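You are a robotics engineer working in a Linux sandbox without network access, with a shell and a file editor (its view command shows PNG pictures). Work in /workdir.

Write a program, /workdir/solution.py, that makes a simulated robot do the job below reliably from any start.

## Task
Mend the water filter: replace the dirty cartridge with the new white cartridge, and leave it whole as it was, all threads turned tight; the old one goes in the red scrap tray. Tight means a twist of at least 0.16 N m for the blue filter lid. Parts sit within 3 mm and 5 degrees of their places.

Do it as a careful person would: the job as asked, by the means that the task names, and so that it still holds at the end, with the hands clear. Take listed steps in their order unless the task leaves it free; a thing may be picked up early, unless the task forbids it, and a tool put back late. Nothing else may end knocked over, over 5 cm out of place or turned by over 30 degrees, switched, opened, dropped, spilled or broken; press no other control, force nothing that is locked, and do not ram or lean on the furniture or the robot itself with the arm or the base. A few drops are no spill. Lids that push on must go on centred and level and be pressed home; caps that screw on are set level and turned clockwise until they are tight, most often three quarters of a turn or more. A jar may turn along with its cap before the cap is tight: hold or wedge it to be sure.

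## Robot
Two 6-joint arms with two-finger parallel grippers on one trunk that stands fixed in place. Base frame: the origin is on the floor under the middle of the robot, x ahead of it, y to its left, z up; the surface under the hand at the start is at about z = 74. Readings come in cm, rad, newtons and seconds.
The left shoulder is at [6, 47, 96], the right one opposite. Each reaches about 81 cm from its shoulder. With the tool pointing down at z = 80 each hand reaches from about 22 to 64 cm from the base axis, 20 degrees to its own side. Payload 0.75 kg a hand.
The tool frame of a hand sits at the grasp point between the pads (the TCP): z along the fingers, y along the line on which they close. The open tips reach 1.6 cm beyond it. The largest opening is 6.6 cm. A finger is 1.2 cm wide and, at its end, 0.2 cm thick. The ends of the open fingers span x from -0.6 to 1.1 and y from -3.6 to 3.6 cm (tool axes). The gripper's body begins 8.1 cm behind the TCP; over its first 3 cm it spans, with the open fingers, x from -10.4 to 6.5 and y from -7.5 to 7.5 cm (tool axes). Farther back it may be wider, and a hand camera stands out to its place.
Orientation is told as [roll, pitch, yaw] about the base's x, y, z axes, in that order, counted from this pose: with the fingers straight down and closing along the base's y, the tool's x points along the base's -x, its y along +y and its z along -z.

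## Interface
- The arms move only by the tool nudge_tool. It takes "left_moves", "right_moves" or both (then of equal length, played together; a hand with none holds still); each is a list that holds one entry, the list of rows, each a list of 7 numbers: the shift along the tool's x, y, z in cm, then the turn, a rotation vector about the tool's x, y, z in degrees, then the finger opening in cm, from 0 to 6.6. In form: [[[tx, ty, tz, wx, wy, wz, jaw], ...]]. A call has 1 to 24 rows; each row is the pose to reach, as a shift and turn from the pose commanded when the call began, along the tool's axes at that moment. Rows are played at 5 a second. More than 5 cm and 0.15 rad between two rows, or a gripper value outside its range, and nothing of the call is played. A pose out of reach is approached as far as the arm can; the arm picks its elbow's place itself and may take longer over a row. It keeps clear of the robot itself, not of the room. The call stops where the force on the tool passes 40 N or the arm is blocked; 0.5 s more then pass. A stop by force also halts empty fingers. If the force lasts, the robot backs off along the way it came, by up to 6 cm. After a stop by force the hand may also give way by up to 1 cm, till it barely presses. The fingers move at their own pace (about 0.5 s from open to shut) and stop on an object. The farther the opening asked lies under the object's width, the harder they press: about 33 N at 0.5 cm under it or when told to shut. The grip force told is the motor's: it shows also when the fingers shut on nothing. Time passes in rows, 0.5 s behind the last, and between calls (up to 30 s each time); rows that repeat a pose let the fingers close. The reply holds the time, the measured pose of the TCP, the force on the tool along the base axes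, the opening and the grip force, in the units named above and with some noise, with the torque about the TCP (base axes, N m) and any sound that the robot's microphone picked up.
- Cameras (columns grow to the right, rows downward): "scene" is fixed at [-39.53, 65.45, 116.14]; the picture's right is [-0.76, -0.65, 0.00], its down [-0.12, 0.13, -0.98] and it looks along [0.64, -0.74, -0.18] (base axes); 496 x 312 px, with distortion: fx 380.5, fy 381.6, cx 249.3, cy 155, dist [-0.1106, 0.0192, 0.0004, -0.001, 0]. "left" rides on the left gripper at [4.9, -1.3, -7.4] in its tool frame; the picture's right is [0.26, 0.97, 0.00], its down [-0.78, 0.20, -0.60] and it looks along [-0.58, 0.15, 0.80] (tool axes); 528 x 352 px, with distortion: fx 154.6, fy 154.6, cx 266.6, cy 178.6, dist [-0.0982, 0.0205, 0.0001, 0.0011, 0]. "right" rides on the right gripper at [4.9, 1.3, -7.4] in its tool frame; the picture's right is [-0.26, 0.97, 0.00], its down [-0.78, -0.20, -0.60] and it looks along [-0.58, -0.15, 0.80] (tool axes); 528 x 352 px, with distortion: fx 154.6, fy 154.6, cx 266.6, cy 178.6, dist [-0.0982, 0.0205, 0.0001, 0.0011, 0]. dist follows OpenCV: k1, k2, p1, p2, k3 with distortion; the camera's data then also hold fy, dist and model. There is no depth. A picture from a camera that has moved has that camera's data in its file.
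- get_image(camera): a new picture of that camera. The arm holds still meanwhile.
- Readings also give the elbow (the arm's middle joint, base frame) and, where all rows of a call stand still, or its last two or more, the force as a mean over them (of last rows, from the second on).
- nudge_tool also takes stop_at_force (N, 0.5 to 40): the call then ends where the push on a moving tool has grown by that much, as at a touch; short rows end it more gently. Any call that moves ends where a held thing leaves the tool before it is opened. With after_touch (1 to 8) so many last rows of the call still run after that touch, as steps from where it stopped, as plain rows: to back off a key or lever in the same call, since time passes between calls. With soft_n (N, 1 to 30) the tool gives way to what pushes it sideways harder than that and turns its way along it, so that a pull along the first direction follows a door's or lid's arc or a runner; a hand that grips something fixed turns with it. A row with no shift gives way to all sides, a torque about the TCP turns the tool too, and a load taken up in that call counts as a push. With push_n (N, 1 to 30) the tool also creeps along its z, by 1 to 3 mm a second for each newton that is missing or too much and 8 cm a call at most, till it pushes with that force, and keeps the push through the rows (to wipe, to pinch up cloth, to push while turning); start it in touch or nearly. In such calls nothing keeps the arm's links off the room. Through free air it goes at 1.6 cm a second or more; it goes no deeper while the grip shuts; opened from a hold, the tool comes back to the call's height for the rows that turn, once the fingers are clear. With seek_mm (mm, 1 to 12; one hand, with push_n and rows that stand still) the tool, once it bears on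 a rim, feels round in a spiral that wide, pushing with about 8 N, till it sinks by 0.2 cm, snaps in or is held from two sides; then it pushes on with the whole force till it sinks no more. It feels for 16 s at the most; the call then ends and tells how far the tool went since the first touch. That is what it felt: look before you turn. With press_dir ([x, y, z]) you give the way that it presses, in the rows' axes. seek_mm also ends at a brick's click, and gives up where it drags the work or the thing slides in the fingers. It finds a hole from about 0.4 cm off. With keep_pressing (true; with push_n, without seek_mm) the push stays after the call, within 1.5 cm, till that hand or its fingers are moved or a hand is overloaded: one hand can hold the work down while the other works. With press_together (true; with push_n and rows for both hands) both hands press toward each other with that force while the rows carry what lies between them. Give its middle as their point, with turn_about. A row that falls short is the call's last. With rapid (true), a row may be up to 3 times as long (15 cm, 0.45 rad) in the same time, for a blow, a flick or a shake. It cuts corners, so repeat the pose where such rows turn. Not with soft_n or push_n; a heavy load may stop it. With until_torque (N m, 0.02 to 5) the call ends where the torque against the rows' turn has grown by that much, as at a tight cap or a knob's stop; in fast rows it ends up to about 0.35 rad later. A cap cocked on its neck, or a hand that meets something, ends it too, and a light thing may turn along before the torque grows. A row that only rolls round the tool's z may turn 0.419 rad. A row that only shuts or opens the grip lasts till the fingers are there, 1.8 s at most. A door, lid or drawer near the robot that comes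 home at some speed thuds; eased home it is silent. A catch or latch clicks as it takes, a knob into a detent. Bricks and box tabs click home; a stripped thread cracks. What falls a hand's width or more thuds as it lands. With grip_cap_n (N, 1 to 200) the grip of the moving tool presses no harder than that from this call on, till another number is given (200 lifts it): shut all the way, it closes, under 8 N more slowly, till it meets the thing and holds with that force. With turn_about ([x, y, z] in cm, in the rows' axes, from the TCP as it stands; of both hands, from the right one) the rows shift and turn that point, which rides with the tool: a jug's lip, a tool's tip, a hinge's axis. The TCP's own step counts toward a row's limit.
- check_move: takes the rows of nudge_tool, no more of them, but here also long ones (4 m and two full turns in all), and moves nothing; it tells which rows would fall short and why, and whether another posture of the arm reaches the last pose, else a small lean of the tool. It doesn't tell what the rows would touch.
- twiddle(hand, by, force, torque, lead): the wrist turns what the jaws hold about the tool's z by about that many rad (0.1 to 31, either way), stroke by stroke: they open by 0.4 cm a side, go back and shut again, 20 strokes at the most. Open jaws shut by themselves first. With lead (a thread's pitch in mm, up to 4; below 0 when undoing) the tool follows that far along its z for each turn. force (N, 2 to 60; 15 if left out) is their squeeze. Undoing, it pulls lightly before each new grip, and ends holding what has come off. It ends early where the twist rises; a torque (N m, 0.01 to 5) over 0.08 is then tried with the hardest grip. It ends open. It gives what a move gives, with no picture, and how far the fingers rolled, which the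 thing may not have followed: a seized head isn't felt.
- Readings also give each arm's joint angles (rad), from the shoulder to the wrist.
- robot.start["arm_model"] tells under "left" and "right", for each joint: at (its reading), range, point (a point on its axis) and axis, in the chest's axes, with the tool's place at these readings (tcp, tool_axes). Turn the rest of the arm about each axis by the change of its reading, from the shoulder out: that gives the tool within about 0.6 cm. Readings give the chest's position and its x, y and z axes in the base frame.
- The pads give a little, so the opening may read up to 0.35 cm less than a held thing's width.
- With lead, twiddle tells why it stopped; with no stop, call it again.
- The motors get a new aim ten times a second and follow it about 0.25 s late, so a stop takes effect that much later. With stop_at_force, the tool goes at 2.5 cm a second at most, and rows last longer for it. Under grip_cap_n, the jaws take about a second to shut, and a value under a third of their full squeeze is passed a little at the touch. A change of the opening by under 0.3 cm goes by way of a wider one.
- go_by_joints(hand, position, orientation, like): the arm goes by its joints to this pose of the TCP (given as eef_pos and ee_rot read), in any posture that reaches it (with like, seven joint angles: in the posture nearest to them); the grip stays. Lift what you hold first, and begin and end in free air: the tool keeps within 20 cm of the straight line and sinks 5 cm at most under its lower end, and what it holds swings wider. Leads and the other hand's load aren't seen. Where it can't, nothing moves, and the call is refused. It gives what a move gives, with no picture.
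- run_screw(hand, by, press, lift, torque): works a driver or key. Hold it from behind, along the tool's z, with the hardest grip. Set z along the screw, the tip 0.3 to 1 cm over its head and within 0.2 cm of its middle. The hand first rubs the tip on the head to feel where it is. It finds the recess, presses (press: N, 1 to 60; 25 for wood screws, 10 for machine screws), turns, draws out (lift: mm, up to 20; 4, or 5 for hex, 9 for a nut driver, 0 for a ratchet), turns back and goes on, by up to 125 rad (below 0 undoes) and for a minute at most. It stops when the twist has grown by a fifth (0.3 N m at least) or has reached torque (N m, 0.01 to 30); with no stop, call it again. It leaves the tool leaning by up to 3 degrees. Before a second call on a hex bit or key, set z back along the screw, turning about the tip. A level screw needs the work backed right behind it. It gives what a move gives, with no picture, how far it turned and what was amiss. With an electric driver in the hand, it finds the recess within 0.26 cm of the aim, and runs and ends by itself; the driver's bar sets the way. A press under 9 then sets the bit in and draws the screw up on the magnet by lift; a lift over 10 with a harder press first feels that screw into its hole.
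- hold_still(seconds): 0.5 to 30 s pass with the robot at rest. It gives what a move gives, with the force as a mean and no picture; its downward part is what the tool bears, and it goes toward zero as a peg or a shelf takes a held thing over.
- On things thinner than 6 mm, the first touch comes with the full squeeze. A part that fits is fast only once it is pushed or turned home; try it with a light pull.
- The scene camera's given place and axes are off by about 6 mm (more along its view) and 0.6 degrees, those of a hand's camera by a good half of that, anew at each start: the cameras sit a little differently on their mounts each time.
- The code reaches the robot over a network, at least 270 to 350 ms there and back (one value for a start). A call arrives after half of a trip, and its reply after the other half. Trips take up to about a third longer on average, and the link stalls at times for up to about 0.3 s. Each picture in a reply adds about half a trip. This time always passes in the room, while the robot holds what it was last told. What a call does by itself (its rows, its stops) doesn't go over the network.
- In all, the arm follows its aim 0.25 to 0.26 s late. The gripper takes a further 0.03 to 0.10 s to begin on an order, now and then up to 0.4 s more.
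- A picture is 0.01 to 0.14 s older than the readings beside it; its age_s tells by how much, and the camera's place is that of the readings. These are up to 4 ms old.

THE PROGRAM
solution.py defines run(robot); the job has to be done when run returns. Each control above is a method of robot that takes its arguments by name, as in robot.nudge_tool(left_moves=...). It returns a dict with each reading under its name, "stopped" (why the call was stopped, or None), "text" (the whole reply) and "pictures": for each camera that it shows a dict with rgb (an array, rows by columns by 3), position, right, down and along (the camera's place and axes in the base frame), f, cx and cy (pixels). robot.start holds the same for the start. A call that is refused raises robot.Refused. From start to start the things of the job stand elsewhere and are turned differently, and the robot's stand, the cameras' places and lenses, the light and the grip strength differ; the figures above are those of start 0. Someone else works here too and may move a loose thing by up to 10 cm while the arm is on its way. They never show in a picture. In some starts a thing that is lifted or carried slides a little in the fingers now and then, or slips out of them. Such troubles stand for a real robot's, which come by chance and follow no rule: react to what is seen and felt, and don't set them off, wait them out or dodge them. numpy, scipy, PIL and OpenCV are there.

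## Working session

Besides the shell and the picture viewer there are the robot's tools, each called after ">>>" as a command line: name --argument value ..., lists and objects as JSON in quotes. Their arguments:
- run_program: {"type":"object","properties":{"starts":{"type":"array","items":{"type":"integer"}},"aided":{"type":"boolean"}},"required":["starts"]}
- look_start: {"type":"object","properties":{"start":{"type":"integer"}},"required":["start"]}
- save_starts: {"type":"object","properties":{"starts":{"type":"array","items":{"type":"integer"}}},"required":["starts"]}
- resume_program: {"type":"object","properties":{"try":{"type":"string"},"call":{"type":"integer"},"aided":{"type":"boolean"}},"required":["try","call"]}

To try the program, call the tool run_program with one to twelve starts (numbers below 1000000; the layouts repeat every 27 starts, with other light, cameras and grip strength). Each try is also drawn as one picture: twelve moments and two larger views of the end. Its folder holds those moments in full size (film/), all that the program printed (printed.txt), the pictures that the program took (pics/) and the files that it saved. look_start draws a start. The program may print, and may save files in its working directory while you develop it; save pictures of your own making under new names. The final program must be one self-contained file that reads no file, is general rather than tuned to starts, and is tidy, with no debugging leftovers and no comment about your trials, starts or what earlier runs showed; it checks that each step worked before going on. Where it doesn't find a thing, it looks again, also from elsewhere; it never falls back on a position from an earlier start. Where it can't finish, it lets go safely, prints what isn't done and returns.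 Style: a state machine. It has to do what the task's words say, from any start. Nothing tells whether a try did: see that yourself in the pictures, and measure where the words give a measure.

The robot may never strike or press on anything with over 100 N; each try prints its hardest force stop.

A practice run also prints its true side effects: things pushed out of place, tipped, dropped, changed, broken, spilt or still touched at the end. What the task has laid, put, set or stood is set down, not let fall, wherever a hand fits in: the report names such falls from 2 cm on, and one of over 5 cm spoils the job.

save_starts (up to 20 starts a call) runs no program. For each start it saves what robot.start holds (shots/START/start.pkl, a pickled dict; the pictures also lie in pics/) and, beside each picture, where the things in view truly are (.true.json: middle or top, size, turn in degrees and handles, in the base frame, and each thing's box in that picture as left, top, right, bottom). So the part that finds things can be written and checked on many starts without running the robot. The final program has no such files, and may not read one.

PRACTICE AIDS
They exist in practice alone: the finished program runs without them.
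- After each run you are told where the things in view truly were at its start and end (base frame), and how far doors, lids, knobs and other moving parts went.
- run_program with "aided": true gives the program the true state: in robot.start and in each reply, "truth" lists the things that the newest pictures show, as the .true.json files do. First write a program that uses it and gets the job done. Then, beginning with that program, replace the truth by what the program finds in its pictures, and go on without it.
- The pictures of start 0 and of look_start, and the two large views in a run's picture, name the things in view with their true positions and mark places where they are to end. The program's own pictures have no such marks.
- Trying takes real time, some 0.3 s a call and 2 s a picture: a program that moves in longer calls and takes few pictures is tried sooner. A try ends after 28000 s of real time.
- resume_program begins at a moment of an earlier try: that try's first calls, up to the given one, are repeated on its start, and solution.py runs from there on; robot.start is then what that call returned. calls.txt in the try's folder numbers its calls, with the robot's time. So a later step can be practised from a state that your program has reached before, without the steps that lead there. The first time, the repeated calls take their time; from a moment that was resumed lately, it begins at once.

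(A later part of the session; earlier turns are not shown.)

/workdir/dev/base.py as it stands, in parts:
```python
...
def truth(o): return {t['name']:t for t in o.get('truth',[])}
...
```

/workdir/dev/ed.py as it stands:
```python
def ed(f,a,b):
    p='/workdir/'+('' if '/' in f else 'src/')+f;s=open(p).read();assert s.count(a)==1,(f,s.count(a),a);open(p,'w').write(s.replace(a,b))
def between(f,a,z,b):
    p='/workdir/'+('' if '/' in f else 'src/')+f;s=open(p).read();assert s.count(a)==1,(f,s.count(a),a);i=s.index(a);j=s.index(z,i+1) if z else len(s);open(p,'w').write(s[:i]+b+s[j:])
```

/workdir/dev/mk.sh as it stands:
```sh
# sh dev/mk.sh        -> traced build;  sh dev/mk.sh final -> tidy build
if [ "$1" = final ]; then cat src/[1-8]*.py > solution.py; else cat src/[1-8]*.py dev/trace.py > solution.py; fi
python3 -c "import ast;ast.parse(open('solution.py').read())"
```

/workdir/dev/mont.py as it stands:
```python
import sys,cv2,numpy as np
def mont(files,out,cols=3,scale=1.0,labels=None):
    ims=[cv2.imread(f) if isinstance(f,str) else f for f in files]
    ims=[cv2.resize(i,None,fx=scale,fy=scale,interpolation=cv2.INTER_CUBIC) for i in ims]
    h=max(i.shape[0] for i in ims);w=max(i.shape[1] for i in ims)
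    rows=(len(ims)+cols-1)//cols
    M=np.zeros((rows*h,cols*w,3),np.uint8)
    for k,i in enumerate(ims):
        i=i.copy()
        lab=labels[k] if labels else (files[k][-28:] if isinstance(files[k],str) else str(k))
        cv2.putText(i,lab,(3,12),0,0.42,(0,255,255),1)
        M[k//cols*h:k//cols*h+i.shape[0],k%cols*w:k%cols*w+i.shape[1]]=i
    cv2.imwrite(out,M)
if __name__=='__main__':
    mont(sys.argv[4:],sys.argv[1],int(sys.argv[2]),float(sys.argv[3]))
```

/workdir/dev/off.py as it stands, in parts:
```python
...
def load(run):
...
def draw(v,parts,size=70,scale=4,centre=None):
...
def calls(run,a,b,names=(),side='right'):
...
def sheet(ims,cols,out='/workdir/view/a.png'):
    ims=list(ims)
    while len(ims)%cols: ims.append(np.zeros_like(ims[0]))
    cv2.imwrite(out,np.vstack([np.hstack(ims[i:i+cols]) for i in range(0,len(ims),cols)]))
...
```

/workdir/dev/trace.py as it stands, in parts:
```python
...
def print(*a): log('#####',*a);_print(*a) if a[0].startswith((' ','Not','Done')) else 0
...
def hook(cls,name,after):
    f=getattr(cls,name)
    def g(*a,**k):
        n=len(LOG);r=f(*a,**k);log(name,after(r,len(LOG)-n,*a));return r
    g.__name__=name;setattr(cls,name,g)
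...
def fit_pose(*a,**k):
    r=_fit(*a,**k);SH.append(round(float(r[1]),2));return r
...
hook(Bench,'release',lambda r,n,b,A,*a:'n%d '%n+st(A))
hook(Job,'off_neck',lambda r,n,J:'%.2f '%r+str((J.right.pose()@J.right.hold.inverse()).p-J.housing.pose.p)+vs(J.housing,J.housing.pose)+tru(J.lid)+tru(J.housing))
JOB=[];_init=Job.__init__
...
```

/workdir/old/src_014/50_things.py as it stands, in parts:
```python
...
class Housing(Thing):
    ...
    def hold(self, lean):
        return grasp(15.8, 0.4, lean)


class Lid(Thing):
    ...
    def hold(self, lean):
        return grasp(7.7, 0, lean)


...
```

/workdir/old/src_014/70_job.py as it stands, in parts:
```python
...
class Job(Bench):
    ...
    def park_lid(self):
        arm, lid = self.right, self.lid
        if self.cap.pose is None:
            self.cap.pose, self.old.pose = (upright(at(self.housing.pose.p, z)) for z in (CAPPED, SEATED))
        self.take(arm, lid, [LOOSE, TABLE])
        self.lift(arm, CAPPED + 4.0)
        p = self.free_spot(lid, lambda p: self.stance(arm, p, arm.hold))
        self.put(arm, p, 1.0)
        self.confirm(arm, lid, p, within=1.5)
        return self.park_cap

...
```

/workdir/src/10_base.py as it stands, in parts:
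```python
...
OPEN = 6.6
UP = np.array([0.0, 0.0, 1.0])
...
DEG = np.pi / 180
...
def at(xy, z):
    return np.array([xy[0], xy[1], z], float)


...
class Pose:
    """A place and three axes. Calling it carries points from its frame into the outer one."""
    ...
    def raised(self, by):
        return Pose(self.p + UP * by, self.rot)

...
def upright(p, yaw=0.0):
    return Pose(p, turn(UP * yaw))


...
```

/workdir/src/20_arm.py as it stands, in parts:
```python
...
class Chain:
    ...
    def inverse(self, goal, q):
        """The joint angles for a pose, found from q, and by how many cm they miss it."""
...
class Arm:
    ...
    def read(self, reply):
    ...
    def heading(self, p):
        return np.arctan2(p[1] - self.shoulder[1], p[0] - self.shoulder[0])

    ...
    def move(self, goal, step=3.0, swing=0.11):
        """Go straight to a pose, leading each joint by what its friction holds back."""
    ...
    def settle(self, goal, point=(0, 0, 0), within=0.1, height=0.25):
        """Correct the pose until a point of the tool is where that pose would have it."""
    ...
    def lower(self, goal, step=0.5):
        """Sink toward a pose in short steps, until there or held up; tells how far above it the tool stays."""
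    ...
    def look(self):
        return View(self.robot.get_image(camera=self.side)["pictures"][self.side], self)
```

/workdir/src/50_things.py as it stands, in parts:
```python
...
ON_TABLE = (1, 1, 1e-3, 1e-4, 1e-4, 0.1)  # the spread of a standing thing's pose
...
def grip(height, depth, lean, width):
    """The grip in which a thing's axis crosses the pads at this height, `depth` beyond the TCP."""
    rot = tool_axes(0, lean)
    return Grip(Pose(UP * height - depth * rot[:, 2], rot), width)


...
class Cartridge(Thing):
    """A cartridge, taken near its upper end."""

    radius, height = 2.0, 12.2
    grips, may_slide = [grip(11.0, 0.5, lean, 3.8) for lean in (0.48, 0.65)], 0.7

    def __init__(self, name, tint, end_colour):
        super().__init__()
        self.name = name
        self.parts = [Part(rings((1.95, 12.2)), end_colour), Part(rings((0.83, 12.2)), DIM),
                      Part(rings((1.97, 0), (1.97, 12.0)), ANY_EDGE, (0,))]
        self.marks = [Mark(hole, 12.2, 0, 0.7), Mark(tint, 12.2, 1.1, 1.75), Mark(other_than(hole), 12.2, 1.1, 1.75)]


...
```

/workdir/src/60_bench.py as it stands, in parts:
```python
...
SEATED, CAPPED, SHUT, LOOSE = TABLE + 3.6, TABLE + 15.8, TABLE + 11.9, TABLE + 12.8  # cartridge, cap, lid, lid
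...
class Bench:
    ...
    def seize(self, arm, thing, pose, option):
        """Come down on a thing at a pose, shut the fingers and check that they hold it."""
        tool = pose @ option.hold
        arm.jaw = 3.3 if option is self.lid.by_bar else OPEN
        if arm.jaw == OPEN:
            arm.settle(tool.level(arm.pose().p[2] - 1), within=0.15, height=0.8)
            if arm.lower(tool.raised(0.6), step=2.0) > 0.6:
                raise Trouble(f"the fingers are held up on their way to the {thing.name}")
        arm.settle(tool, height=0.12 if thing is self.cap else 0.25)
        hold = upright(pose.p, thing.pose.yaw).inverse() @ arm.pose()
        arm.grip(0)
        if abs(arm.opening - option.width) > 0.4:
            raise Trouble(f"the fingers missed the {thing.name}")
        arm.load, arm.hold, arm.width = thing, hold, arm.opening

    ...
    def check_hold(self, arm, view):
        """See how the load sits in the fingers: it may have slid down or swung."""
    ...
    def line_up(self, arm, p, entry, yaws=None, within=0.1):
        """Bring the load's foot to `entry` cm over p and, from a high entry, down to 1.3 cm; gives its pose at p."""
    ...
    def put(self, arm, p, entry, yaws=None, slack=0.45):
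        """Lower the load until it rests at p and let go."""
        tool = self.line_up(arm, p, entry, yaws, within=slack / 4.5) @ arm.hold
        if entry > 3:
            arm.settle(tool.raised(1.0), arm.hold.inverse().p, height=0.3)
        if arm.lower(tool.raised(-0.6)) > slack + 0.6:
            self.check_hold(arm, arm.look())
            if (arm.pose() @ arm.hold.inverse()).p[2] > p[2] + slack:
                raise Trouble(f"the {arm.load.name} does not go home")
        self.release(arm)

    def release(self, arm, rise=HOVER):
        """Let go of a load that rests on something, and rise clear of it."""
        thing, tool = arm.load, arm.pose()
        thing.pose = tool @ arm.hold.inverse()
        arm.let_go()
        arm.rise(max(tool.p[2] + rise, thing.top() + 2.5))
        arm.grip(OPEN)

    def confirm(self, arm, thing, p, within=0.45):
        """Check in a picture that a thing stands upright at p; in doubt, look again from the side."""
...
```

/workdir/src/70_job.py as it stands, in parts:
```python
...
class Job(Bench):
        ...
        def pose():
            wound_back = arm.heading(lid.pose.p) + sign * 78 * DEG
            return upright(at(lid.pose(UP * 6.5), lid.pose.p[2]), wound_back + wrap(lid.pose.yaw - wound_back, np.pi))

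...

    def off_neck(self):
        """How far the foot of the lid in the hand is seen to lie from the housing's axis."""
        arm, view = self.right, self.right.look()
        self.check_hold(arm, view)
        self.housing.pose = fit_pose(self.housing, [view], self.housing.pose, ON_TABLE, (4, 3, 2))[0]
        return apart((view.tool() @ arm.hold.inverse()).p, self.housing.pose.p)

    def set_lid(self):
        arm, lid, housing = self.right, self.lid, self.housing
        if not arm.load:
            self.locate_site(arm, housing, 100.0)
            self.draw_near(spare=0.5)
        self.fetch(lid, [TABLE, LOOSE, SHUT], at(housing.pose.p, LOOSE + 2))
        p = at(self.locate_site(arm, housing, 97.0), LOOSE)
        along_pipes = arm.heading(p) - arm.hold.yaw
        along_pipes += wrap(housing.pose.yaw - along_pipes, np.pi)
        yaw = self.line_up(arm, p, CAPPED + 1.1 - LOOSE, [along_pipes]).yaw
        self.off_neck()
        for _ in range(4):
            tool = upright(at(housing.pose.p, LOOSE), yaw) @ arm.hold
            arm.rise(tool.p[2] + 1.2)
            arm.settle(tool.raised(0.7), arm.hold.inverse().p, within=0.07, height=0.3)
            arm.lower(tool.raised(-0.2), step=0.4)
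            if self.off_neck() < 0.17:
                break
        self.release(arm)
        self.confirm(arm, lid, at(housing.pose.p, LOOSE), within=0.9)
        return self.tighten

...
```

>>> resume_program --try "019_start47" --call 267 --aided true

```text
start 47: the program ran to its end; ended at 666 s after 156 calls; force stops 0; side effects: wf lid is still touched; picture: runs/021_start47/film.png
truly, at the start (base frame, cm): water filter housing middle [49.5, -15.4, 80.5], turned -83.0 degrees; white cartridge middle [38.8, 10.8, 80.1], turned 68.0 degrees; blue filter lid middle [49.5, -15.4, 89.7], turned -83.0 degrees; dirty cartridge middle [49.5, -15.4, 83.7], turned -83.0 degrees; scrap tray top [44.0, -37.0, 74.4], turned -90.0 degrees; red scrap tray middle [44.0, -37.0, 75.5], turned -90.0 degrees; cap holder middle [35.0, -3.0, 75.1], turned -90.0 degrees; leaflet middle [75.0, -45.9, 87.3], turned -88.0 degrees; brown pizza box lid flap middle [45.5, 21.2, 74.1], turned to 0.0 degrees (shut 90.0, open 0.0); brown pizza box right lid wing middle [34.2, 32.7, 74.1], turned to 0.0 degrees (shut 90.0, open 0.0)
truly, at the end (base frame, cm): water filter housing middle [46.0, -18.7, 80.5], turned -43.0 degrees; white cartridge middle [45.9, -18.7, 83.7], turned 85.0 degrees; blue filter lid middle [45.7, -18.7, 90.8], turned -79.0 degrees; dirty cartridge middle [43.8, -36.8, 80.5], turned -104.0 degrees; cap holder middle [34.8, -3.3, 75.1], turned -90.0 degrees; red scrap tray middle [44.0, -37.0, 75.5], turned -90.0 degrees; brown pizza box right lid wing middle [34.2, 32.7, 74.1], turned to 0.0 degrees (shut 90.0, open 0.0); brown pizza box right back ear middle [33.2, 45.4, 74.1], turned to 0.0 degrees (shut 90.0, open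 0.0); brown pizza box lid middle [45.5, 33.0, 74.1], turned to 0.0 degrees (shut 90.0, open 0.0); brown pizza box back wall middle [45.5, 45.3, 74.1], turned to -0.0 degrees (shut 90.0, open 0.0); brown pizza box right side middle [33.2, 58.2, 74.1], turned to 0.0 degrees (shut 90.0, open 0.0); brown pizza box lid flap middle [45.5, 21.2, 74.1], turned to 0.0 degrees (shut 90.0, open 0.0); brown pizza box middle [45.5, 58.2, 74.1], turned 180.0 degrees; brown pizza box left lid wing middle [56.8, 32.7, 74.1], turned to 0.0 degrees (shut 90.0, open 0.0); brown pizza box left back ear middle [57.8, 45.4, 74.1], turned to 0.0 degrees (shut 90.0, open 0.0); leaflet middle [75.0, -45.9, 87.3], turned -88.0 degrees
truly, parts that move: brown pizza box lid flap turns from 90 (shut) to 0 (open) degrees: 0 at the start, 0 to 0 on the way, 0 at the end; brown pizza box right lid wing turns from 90 (shut) to 0 (open) degrees: 0 at the start, 0 to 0 on the way, 0 at the end; brown pizza box right back ear turns from 90 (shut) to 0 (open) degrees: 0 at the start, 0 to 0 on the way, 0 at the end; brown pizza box lid turns from 90 (shut) to 0 (open) degrees: 0 at the start, 0 to 0 on the way, 0 at the end; brown pizza box back wall turns from 90 (shut) to 0 (open) degrees: -0 at the start, -0 to -0 on the way, -0 at the end; brown pizza box right side turns from 90 (shut) to 0 (open) degrees: 0 at the start, 0 to 0 on the way, 0 at the end; brown pizza box left lid wing turns from 90 (shut) to 0 (open) degrees: 0 at the start, 0 to 0 on the way, 0 at the end; brown pizza box left back ear turns from 90 (shut) to 0 (open) degrees: 0 at the start, 0 to 0 on the way, 0 at the end
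[-0.27 -0.02] (-0.1,-0.1) 91.5 t2 F-0 | (0.0,0.0) 90.6 t0 F7 [49.5, -15.3] | (0.0,0.0) 90.6 t0 F6 | (0.0,0.0) 90.6 t0 F-0 | (0.0,0.0) 90.6 t0 F-0 [49.6, -15.4]
[ 0.26 -0.08] (0.3,-0.2) 91.7 t8 F-2 | (0.4,-0.1) 91.0 t6 F7 [49.4, -15.6] | (0.3,0.1) 91.0 t4 F4 | (0.1,0.4) 90.8 t1 F6 | (0.0,0.0) 90.6 t0 F2 [49.3, -15.7]
[0.17 0.21] (0.3,0.2) 91.4 t2 F0 | (0.4,0.3) 90.8 t2 F8 [49.0, -16.1] | (0.3,0.5) 90.7 t3 F5 | (0.1,0.4) 90.7 t3 F5 | (0.0,0.0) 90.6 t0 F3 [48.9, -16.2]
[ 0.26 -0.08] (0.3,0.0) 91.6 t1 F-0 | (0.6,-0.1) 90.8 t0 F9 [48.3, -16.8] | (0.3,0.3) 90.7 t3 F6 | (0.0,0.0) 90.6 t0 F0 | (0.0,0.0) 90.6 t0 F0 [47.8, -16.9]
[-0.1   0.25] (0.0,0.2) 91.3 t3 F0 | (0.2,0.5) 90.7 t3 F10 [47.4, -17.2] | (0.0,0.0) 90.6 t0 F-0 | (0.0,0.0) 90.6 t0 F-3 | (0.0,0.0) 90.6 t0 F-8 [46.5, -18.2]
[-0.24  0.12] (-0.7,-0.1) 91.4 t11 F-0 | (-0.5,-0.1) 91.3 t11 F6 [46.5, -18.2] | (-0.3,-0.1) 90.8 t5 F10 | (-0.3,-0.2) 90.8 t4 F4 | (-0.2,-0.2) 90.8 t4 F3 [46.5, -18.2]
[ 0.13 -0.24] (0.1,-0.4) 91.6 t3 F1 | (0.1,-0.3) 90.9 t2 F7 [46.5, -18.2] | (0.0,0.0) 90.8 t1 F-1 | (0.0,0.0) 90.6 t0 F-2 | (0.0,0.0) 90.6 t0 F-6 [45.9, -18.6]
[-0.23  0.14] (-0.2,0.3) 91.1 t4 F2 | (-0.2,0.4) 90.7 t3 F10 [45.9, -18.6] | (-0.4,0.5) 90.9 t9 F4 | (-0.4,0.3) 90.8 t9 F6 | (-0.3,0.3) 90.8 t8 F10 [45.9, -18.7]
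the lid does not sit right in the hand
[-0.26 -0.09] (-0.8,0.3) 91.0 t10 F-2 | (-0.7,0.2) 90.9 t9 F8 [45.9, -18.7] | (-0.6,0.5) 90.9 t8 F8 | (-0.6,0.3) 90.9 t7 F7 | (-0.6,0.3) 90.9 t8 F17 [45.9, -18.7]
[0.27 0.05] (-0.2,0.1) 91.2 t9 F3 | (-0.1,0.2) 91.2 t9 F9 [45.9, -18.7] | (-0.4,0.4) 91.2 t9 F5 | (-0.6,0.2) 90.9 t8 F8 | (-0.5,-0.1) 90.9 t8 F9 [45.9, -18.7]
[ 0.01 -0.27] (-0.3,-0.2) 91.3 t5 F-1 | (-0.2,-0.2) 91.1 t5 F8 [45.9, -18.7] | (-0.2,0.1) 90.8 t5 F16 | (-0.3,0.0) 90.8 t5 F8 | (-0.2,-0.1) 90.8 t5 F11 [45.9, -18.7]
[-0.26 -0.07] (-0.6,0.0) 91.3 t6 F2 | (-0.5,0.1) 90.8 t6 F10 [45.9, -18.7] | (-0.4,0.2) 90.8 t5 F10 | (-0.2,0.0) 90.8 t5 F9 | (-0.2,0.0) 90.8 t5 F9 [45.9, -18.7]
[-0.13  0.24] (-0.5,0.2) 91.3 t6 F3 | (-0.4,0.4) 90.8 t5 F15 [45.9, -18.7] | (-0.7,0.4) 90.8 t5 F9 | (-0.3,-0.1) 90.8 t4 F5 | (-0.3,0.0) 90.8 t4 F9 [46.0, -18.7]
```

```bash
cd /workdir && grep -A8 -E "^\[12[6-9]\] check_hold" runs/019_start41/dev.txt | sed 's/  */ /g; s/\[ /[/g' | cut -c1-170 | head -8; cat > /tmp/t.py <<'E'
exec(open('/workdir/dev/off.py').read())
L,J,V=calls('019_start51',273,283,['centring cap'])
L,J,V=calls('019_start51',219,224,['new cartridge','housing'])
E
python3 /tmp/t.py | sed 's/  */ /g; s/\[ /[/g; s/array//' | cut -c1-220
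```

```text
[126] check_hold lid [48.5 -15.89 88.76] y102 t3.7 | err [0.04 0.47 -0.14] y-78.0 t0 hold [-0.03 0.19 2.84] l17.6 [0.55, 0.3, 0.28, 0.39, 0.37, 0.67]
[128] measure housing [48.71 -15.72 73.74] y59 t0.4 | err [-0.03 0.47 -0.26] y-121.0 t0 [0.99, 0.99]
[130] check_hold lid [48.48 -15.85 93.93] y102 t3.9 | err [-0.06 0.5 -0.18] y-78.0 t0 hold [-0.04 0.11 2.82] l17.8 [0.61, 0.61, 0.2, 0.29, 0.69, 0.74]
[133] check_hold lid [37.54 -7.9 75.59] y116 t16.1 | err [-0.06 0.33 0.04] y-63.0 t17 hold [0.25 -0.44 5.2 ] l3.9 [0.32, 0.39, 0.34, 0.45, 0.4, 0.71]
[137] lower n3 gap 0.46 r [37.29 -8.45 79.07] y51 l4.1 Fz11 Tz-0.02 j5.83 lid[37.1, -9.2, 77.8] y-64.0 t0
[141] release n4 r [37.13 -8.46 84.25] y51 l3.6 Fz-2 Tz-0.03 j6.60
[142] measure lid [36.89 -8.9 73.73] y116 t1.0 | err [-0.15 0.33 -0.28] y-64.0 t0 [0.79, 0.8]
[142] ##### park_cap
273 get_i None {'camera': 'right'} None [29.49 1.78 82.95] y65 l7.0 FNone T0.02 j6.58 [([29.9, 2.0, 76.6], 1.0, 0)]
274 nudge 451.1 {} (2, ([0.22, 0.06, 0.98, -0.43, 0.08, 0.73, 6.6 ])) [29.32 1.84 81.7 ] y64 l6.7 F[1.6, 2.5, 3.0] T0.04 j6.58 [([29.9, 2.0, 76.6], 1.0, 0)]
275 nudge 453.2 {} (6, ([0.49, -0.16, 2.28, 0.13, 0.15, 0.15, 6.6 ])) [29.39 1.79 79.37] y64 l6.8 F[1.6, 2.4, 1.6] T0.02 j6.58 [([29.9, 2.0, 76.6], 1.0, 0)]
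276 nudge 454.3 {} (1, ([0.17, 0.02, 0.67, 0.31, 0.07, -0.28, 6.6 ])) [29.5 1.77 78.63] y64 l6.9 F[1.1, 3.5, 2.1] T-0.02 j6.58 [([29.9, 2.0, 76.6], 1.0, 0)]
277 nudge 455.4 {} (1, ([-0.09, 0.11, 0.08, 0.03, -0.43, -0.14, 6.6 ])) [29.44 1.66 78.35] y64 l6.6 F[-1.7, -2.6, 1.6] T0.02 j6.58 [([29.9, 2.0, 76.6], 1.0, 0)]
278 nudge 456.5 {} (1, ([-0.56, 0.13, -1.07, 0.05, -1.29, -0.21, 6.6 ])) [29.48 1.72 78.29] y64 l6.7 F[3.3, 7.6, -0.4] T-0.06 j6.58 [([29.9, 2.0, 76.6], 1.0, 0)]
279 nudge 457.6 {} (1, ([-0. , 0.1 , -0.26, -0.21, 0.03, -0.35, 6.6 ])) [29.36 1.77 78.25] y64 l6.8 F[3.9, 7.6, -1.7] T0.00 j6.58 [([29.9, 2.0, 76.6], 1.0, 0)]
280 nudge 458.7 {} (1, ([-0.08, -0.04, -0.29, -0.05, -0.09, 0.62, 6.6 ])) [29.29 1.61 78.24] y64 l6.4 F[2.9, 6.3, -3.4] T0.02 j6.58 [([29.9, 2.0, 76.6], 1.0, 0)]
281 nudge 459.9 {} (1, ([-0.63, -0. , -0.49, 0.01, -1.1 , 0.06, 6.6 ])) [29.39 1.77 78.45] y64 l6.7 F[0.4, 0.2, -4.1] T0.04 j6.58 [([29.9, 2.0, 76.6], 1.0, 0)]
282 nudge 461.7 {} (3, ([0., 0., 0., 0., 0., 0., 0.])) [29.45 1.94 78.62] y64 l7.1 F[3.8, 5.4, 0.0] T-0.01 j2.95 [([30.4, 2.0, 77.2], 0.0, 30)]
283 nudge 463.6 {} (3, ([0., 0., 0., 0., 0., 0., 3.])) [29.43 1.97 78.66] y64 l7.3 F[3.4, 6.1, -3.2] T-0.01 j3.04 [([30.3, 2.1, 76.6], -1.0, 0)]
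219 nudge 376.0 {} (2, ([0.25, -0.09, 0.57, 0.21, -0.04, 0.07, 0. ])) [39.81 -13.32 88.69] y44 l27.8 F[-0.4, -0.4, 8.6] T-0.04 j3.69 [([40.5, -12.9, 83.7], -57.0, 0), ([40.5, -12.8, 80.5], -74.0, 0)]
220 nudge 377.3 {} (2, ([0.43, -0.1 , 0.41, -0.21, 0.45, -0.36, 0. ])) [39.88 -13.26 88.68] y45 l28.3 F[-0.7, -0.3, 14.7] T-0.01 j3.67 [([40.6, -12.8, 83.7], -57.0, 0), ([40.5, -12.8, 80.5], -74.0, 0)]
221 nudge 379.1 {} (4, ([-0.38, -0. , -0.7 , 0. , 0. , 0. , 5.92])) [39.83 -13.27 88.65] y45 l28.1 F[3.9, 5.5, 2.7] T0.00 j4.06 [([40.5, -12.8, 83.7], -57.0, 0), ([40.5, -12.8, 80.5], -74.0, 0)]
222 nudge 380.7 {} (4, ([-2.59, 0.15, -3.98, -0.11, -0.98, -0.04, 5.92])) [39.25 -13.87 91.1 ] y45 l25.3 F[-0.4, -0.2, -5.1] T0.02 j5.88 [([39.8, -13.6, 83.7], -56.0, 0), ([39.7, -13.6, 80.5], -73.0, 0)]
223 nudge 382.1 {} (2, ([-1.39, 0.07, -0.88, -0.1 , -2.75, 0.1 , 5.92])) [39.82 -13.31 92.39] y45 l27.5 F[-0.2, -0.7, -5.2] T-0.02 j5.88 [([39.8, -13.6, 83.7], -56.0, 0), ([39.7, -13.6, 80.5], -73.0, 0)]
224 nudge 383.7 {} (3, ([0. , 0. , 0. , 0. , 0. , 0. , 6.6])) [39.91 -13.19 92.61] y45 l28.1 F[1.5, 2.8, -4.1] T0.00 j6.58 [([39.8, -13.6, 83.7], -56.0, 0), ([39.7, -13.6, 80.5], -73.0, 0)]
```

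```bash
cd /workdir && cat > /tmp/e.py <<'E'
exec(open('/workdir/dev/ed.py').read())
ed('50_things.py','grip(11.0, 0.5','grip(11.2, 0.5')
ed('60_bench.py','''        arm.jaw = 3.3 if option is self.lid.by_bar else OPEN
        if arm.jaw == OPEN:
''','''        arm.jaw = OPEN if option.width > 2 else 2.9
        if option is not self.lid.by_bar:
''')
between('70_job.py','    def off_neck(self','    def set_lid','')
between('70_job.py','        along_pipes = arm.heading','        self.release(arm)\n        self.confirm(arm, lid, at(housing','''        yaw = self.line_up(arm, p, CAPPED + 1.1 - LOOSE, [arm.heading(p) - arm.hold.yaw + 0.4]).yaw
        view = arm.look()
        self.check_hold(arm, view)
        p = at(fit_pose(housing, [view], housing.pose, ON_TABLE, (4, 3, 2))[0].p, LOOSE)
        tool = upright(p, yaw) @ arm.hold
        arm.settle(tool.raised(0.7), arm.hold.inverse().p, within=0.07, height=0.3)
        arm.lower(tool.raised(-0.1), step=0.4)
        for twist in 0.2, 0.4, 0.6:  # turning lets the lid find the neck and starts the thread
            arm.move(upright(p - 0.2 * UP, yaw - twist) @ arm.hold, swing=0.05)
''')
ed('70_job.py','self.confirm(arm, lid, at(housing.pose.p, LOOSE), within=0.9)','self.confirm(arm, lid, p, within=1.5)')
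between('dev/trace.py',"hook(Job,'off_neck'","JOB=[]","")
E
python3 /tmp/e.py; grep -h "check_hold" runs/019*/dev.txt | sed 's/  */ /g; s/\[ /[/g; s/ cartridge//; s/centring //' | awk '{print $3}' | sort | uniq -c; cat > /tmp/t.py <<'E'
exec(open('/workdir/dev/off.py').read())
ims=[]
for run,i in (('019_start41',126),('019_start41',133)):
    L,J,V=load(run)
    v=V[i];h=L[i+1][3]['right'][2];P=v.tool()@Pose(*h).inverse()
    if i==126:P=v.tool()@v.hold.inverse()
    for k in range(3):P,s=fit_pose(J.lid,[v],P,(0.2, 0.1, 0.4, 0.01, 0.03, 0.01), (6, 4, 3, 2), v.tool());print(P.p,P.tilt/DEG,P.yaw/DEG,s,v.truth['blue filter lid']['yaw'])
    v.load=None;ims.append(draw(v,[(P(p.points),) for p in J.lid.parts],120,2))
sheet(ims,2)
E
python3 /tmp/t.py
```

```text
     40 cap
     65 lid
     31 new
     36 old
[ 48.51 -15.88  88.85] 1.1126316432656425 102.45858018288263 0.6331658291457286 -78.0
[ 48.49 -15.89  88.83] 2.9103511622642517 102.31805877846048 0.69 -78.0
[ 48.48 -15.89  88.81] 3.623621311928958 102.2334970954731 0.66 -78.0
[37.51 -7.87 75.49] 16.665190792574386 116.13398506242238 0.6705882352941176 -63.0
[37.51 -7.87 75.49] 16.694835191830272 116.0020241456689 0.6764705882352942 -63.0
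[37.51 -7.87 75.49] 16.689125753117185 115.90583049956062 0.6764705882352942 -63.0
```

View /workdir/view/a.png

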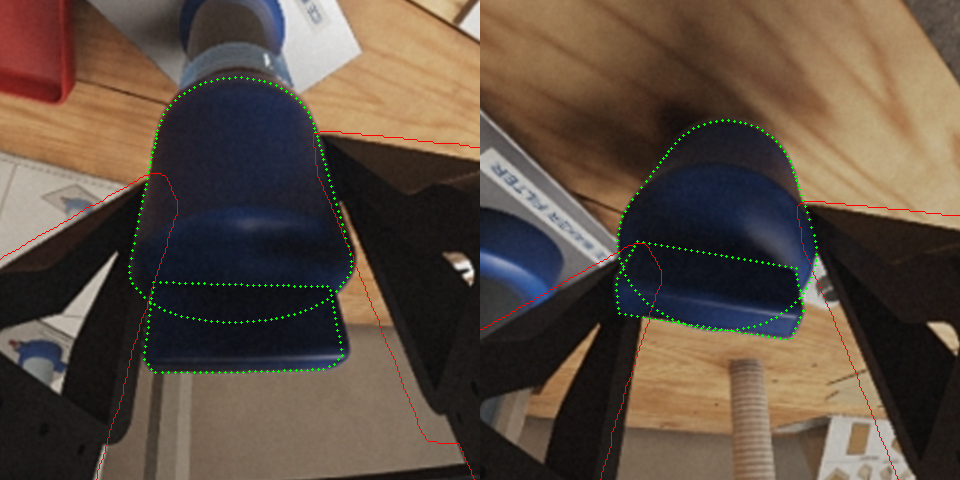

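```bash
cd /workdir && ls && ls runs | tail -20 && cat dev/mk.sh
```

```text
dev
old
pics
runs
shots
solution.py
src
start0
view
016_start42
016_start44
016_start45
016_start46
016_start47
016_start48
016_start49
016_start50
017_start47
018_start47
019_start34
019_start41
019_start47
019_start48
019_start51
019_start52
019_start53
019_start54
020_start47
021_start47
# sh dev/mk.sh        -> traced build;  sh dev/mk.sh final -> tidy build
if [ "$1" = final ]; then cat src/[1-8]*.py > solution.py; else cat src/[1-8]*.py dev/trace.py > solution.py; fi
python3 -c "import ast;ast.parse(open('solution.py').read())"
```

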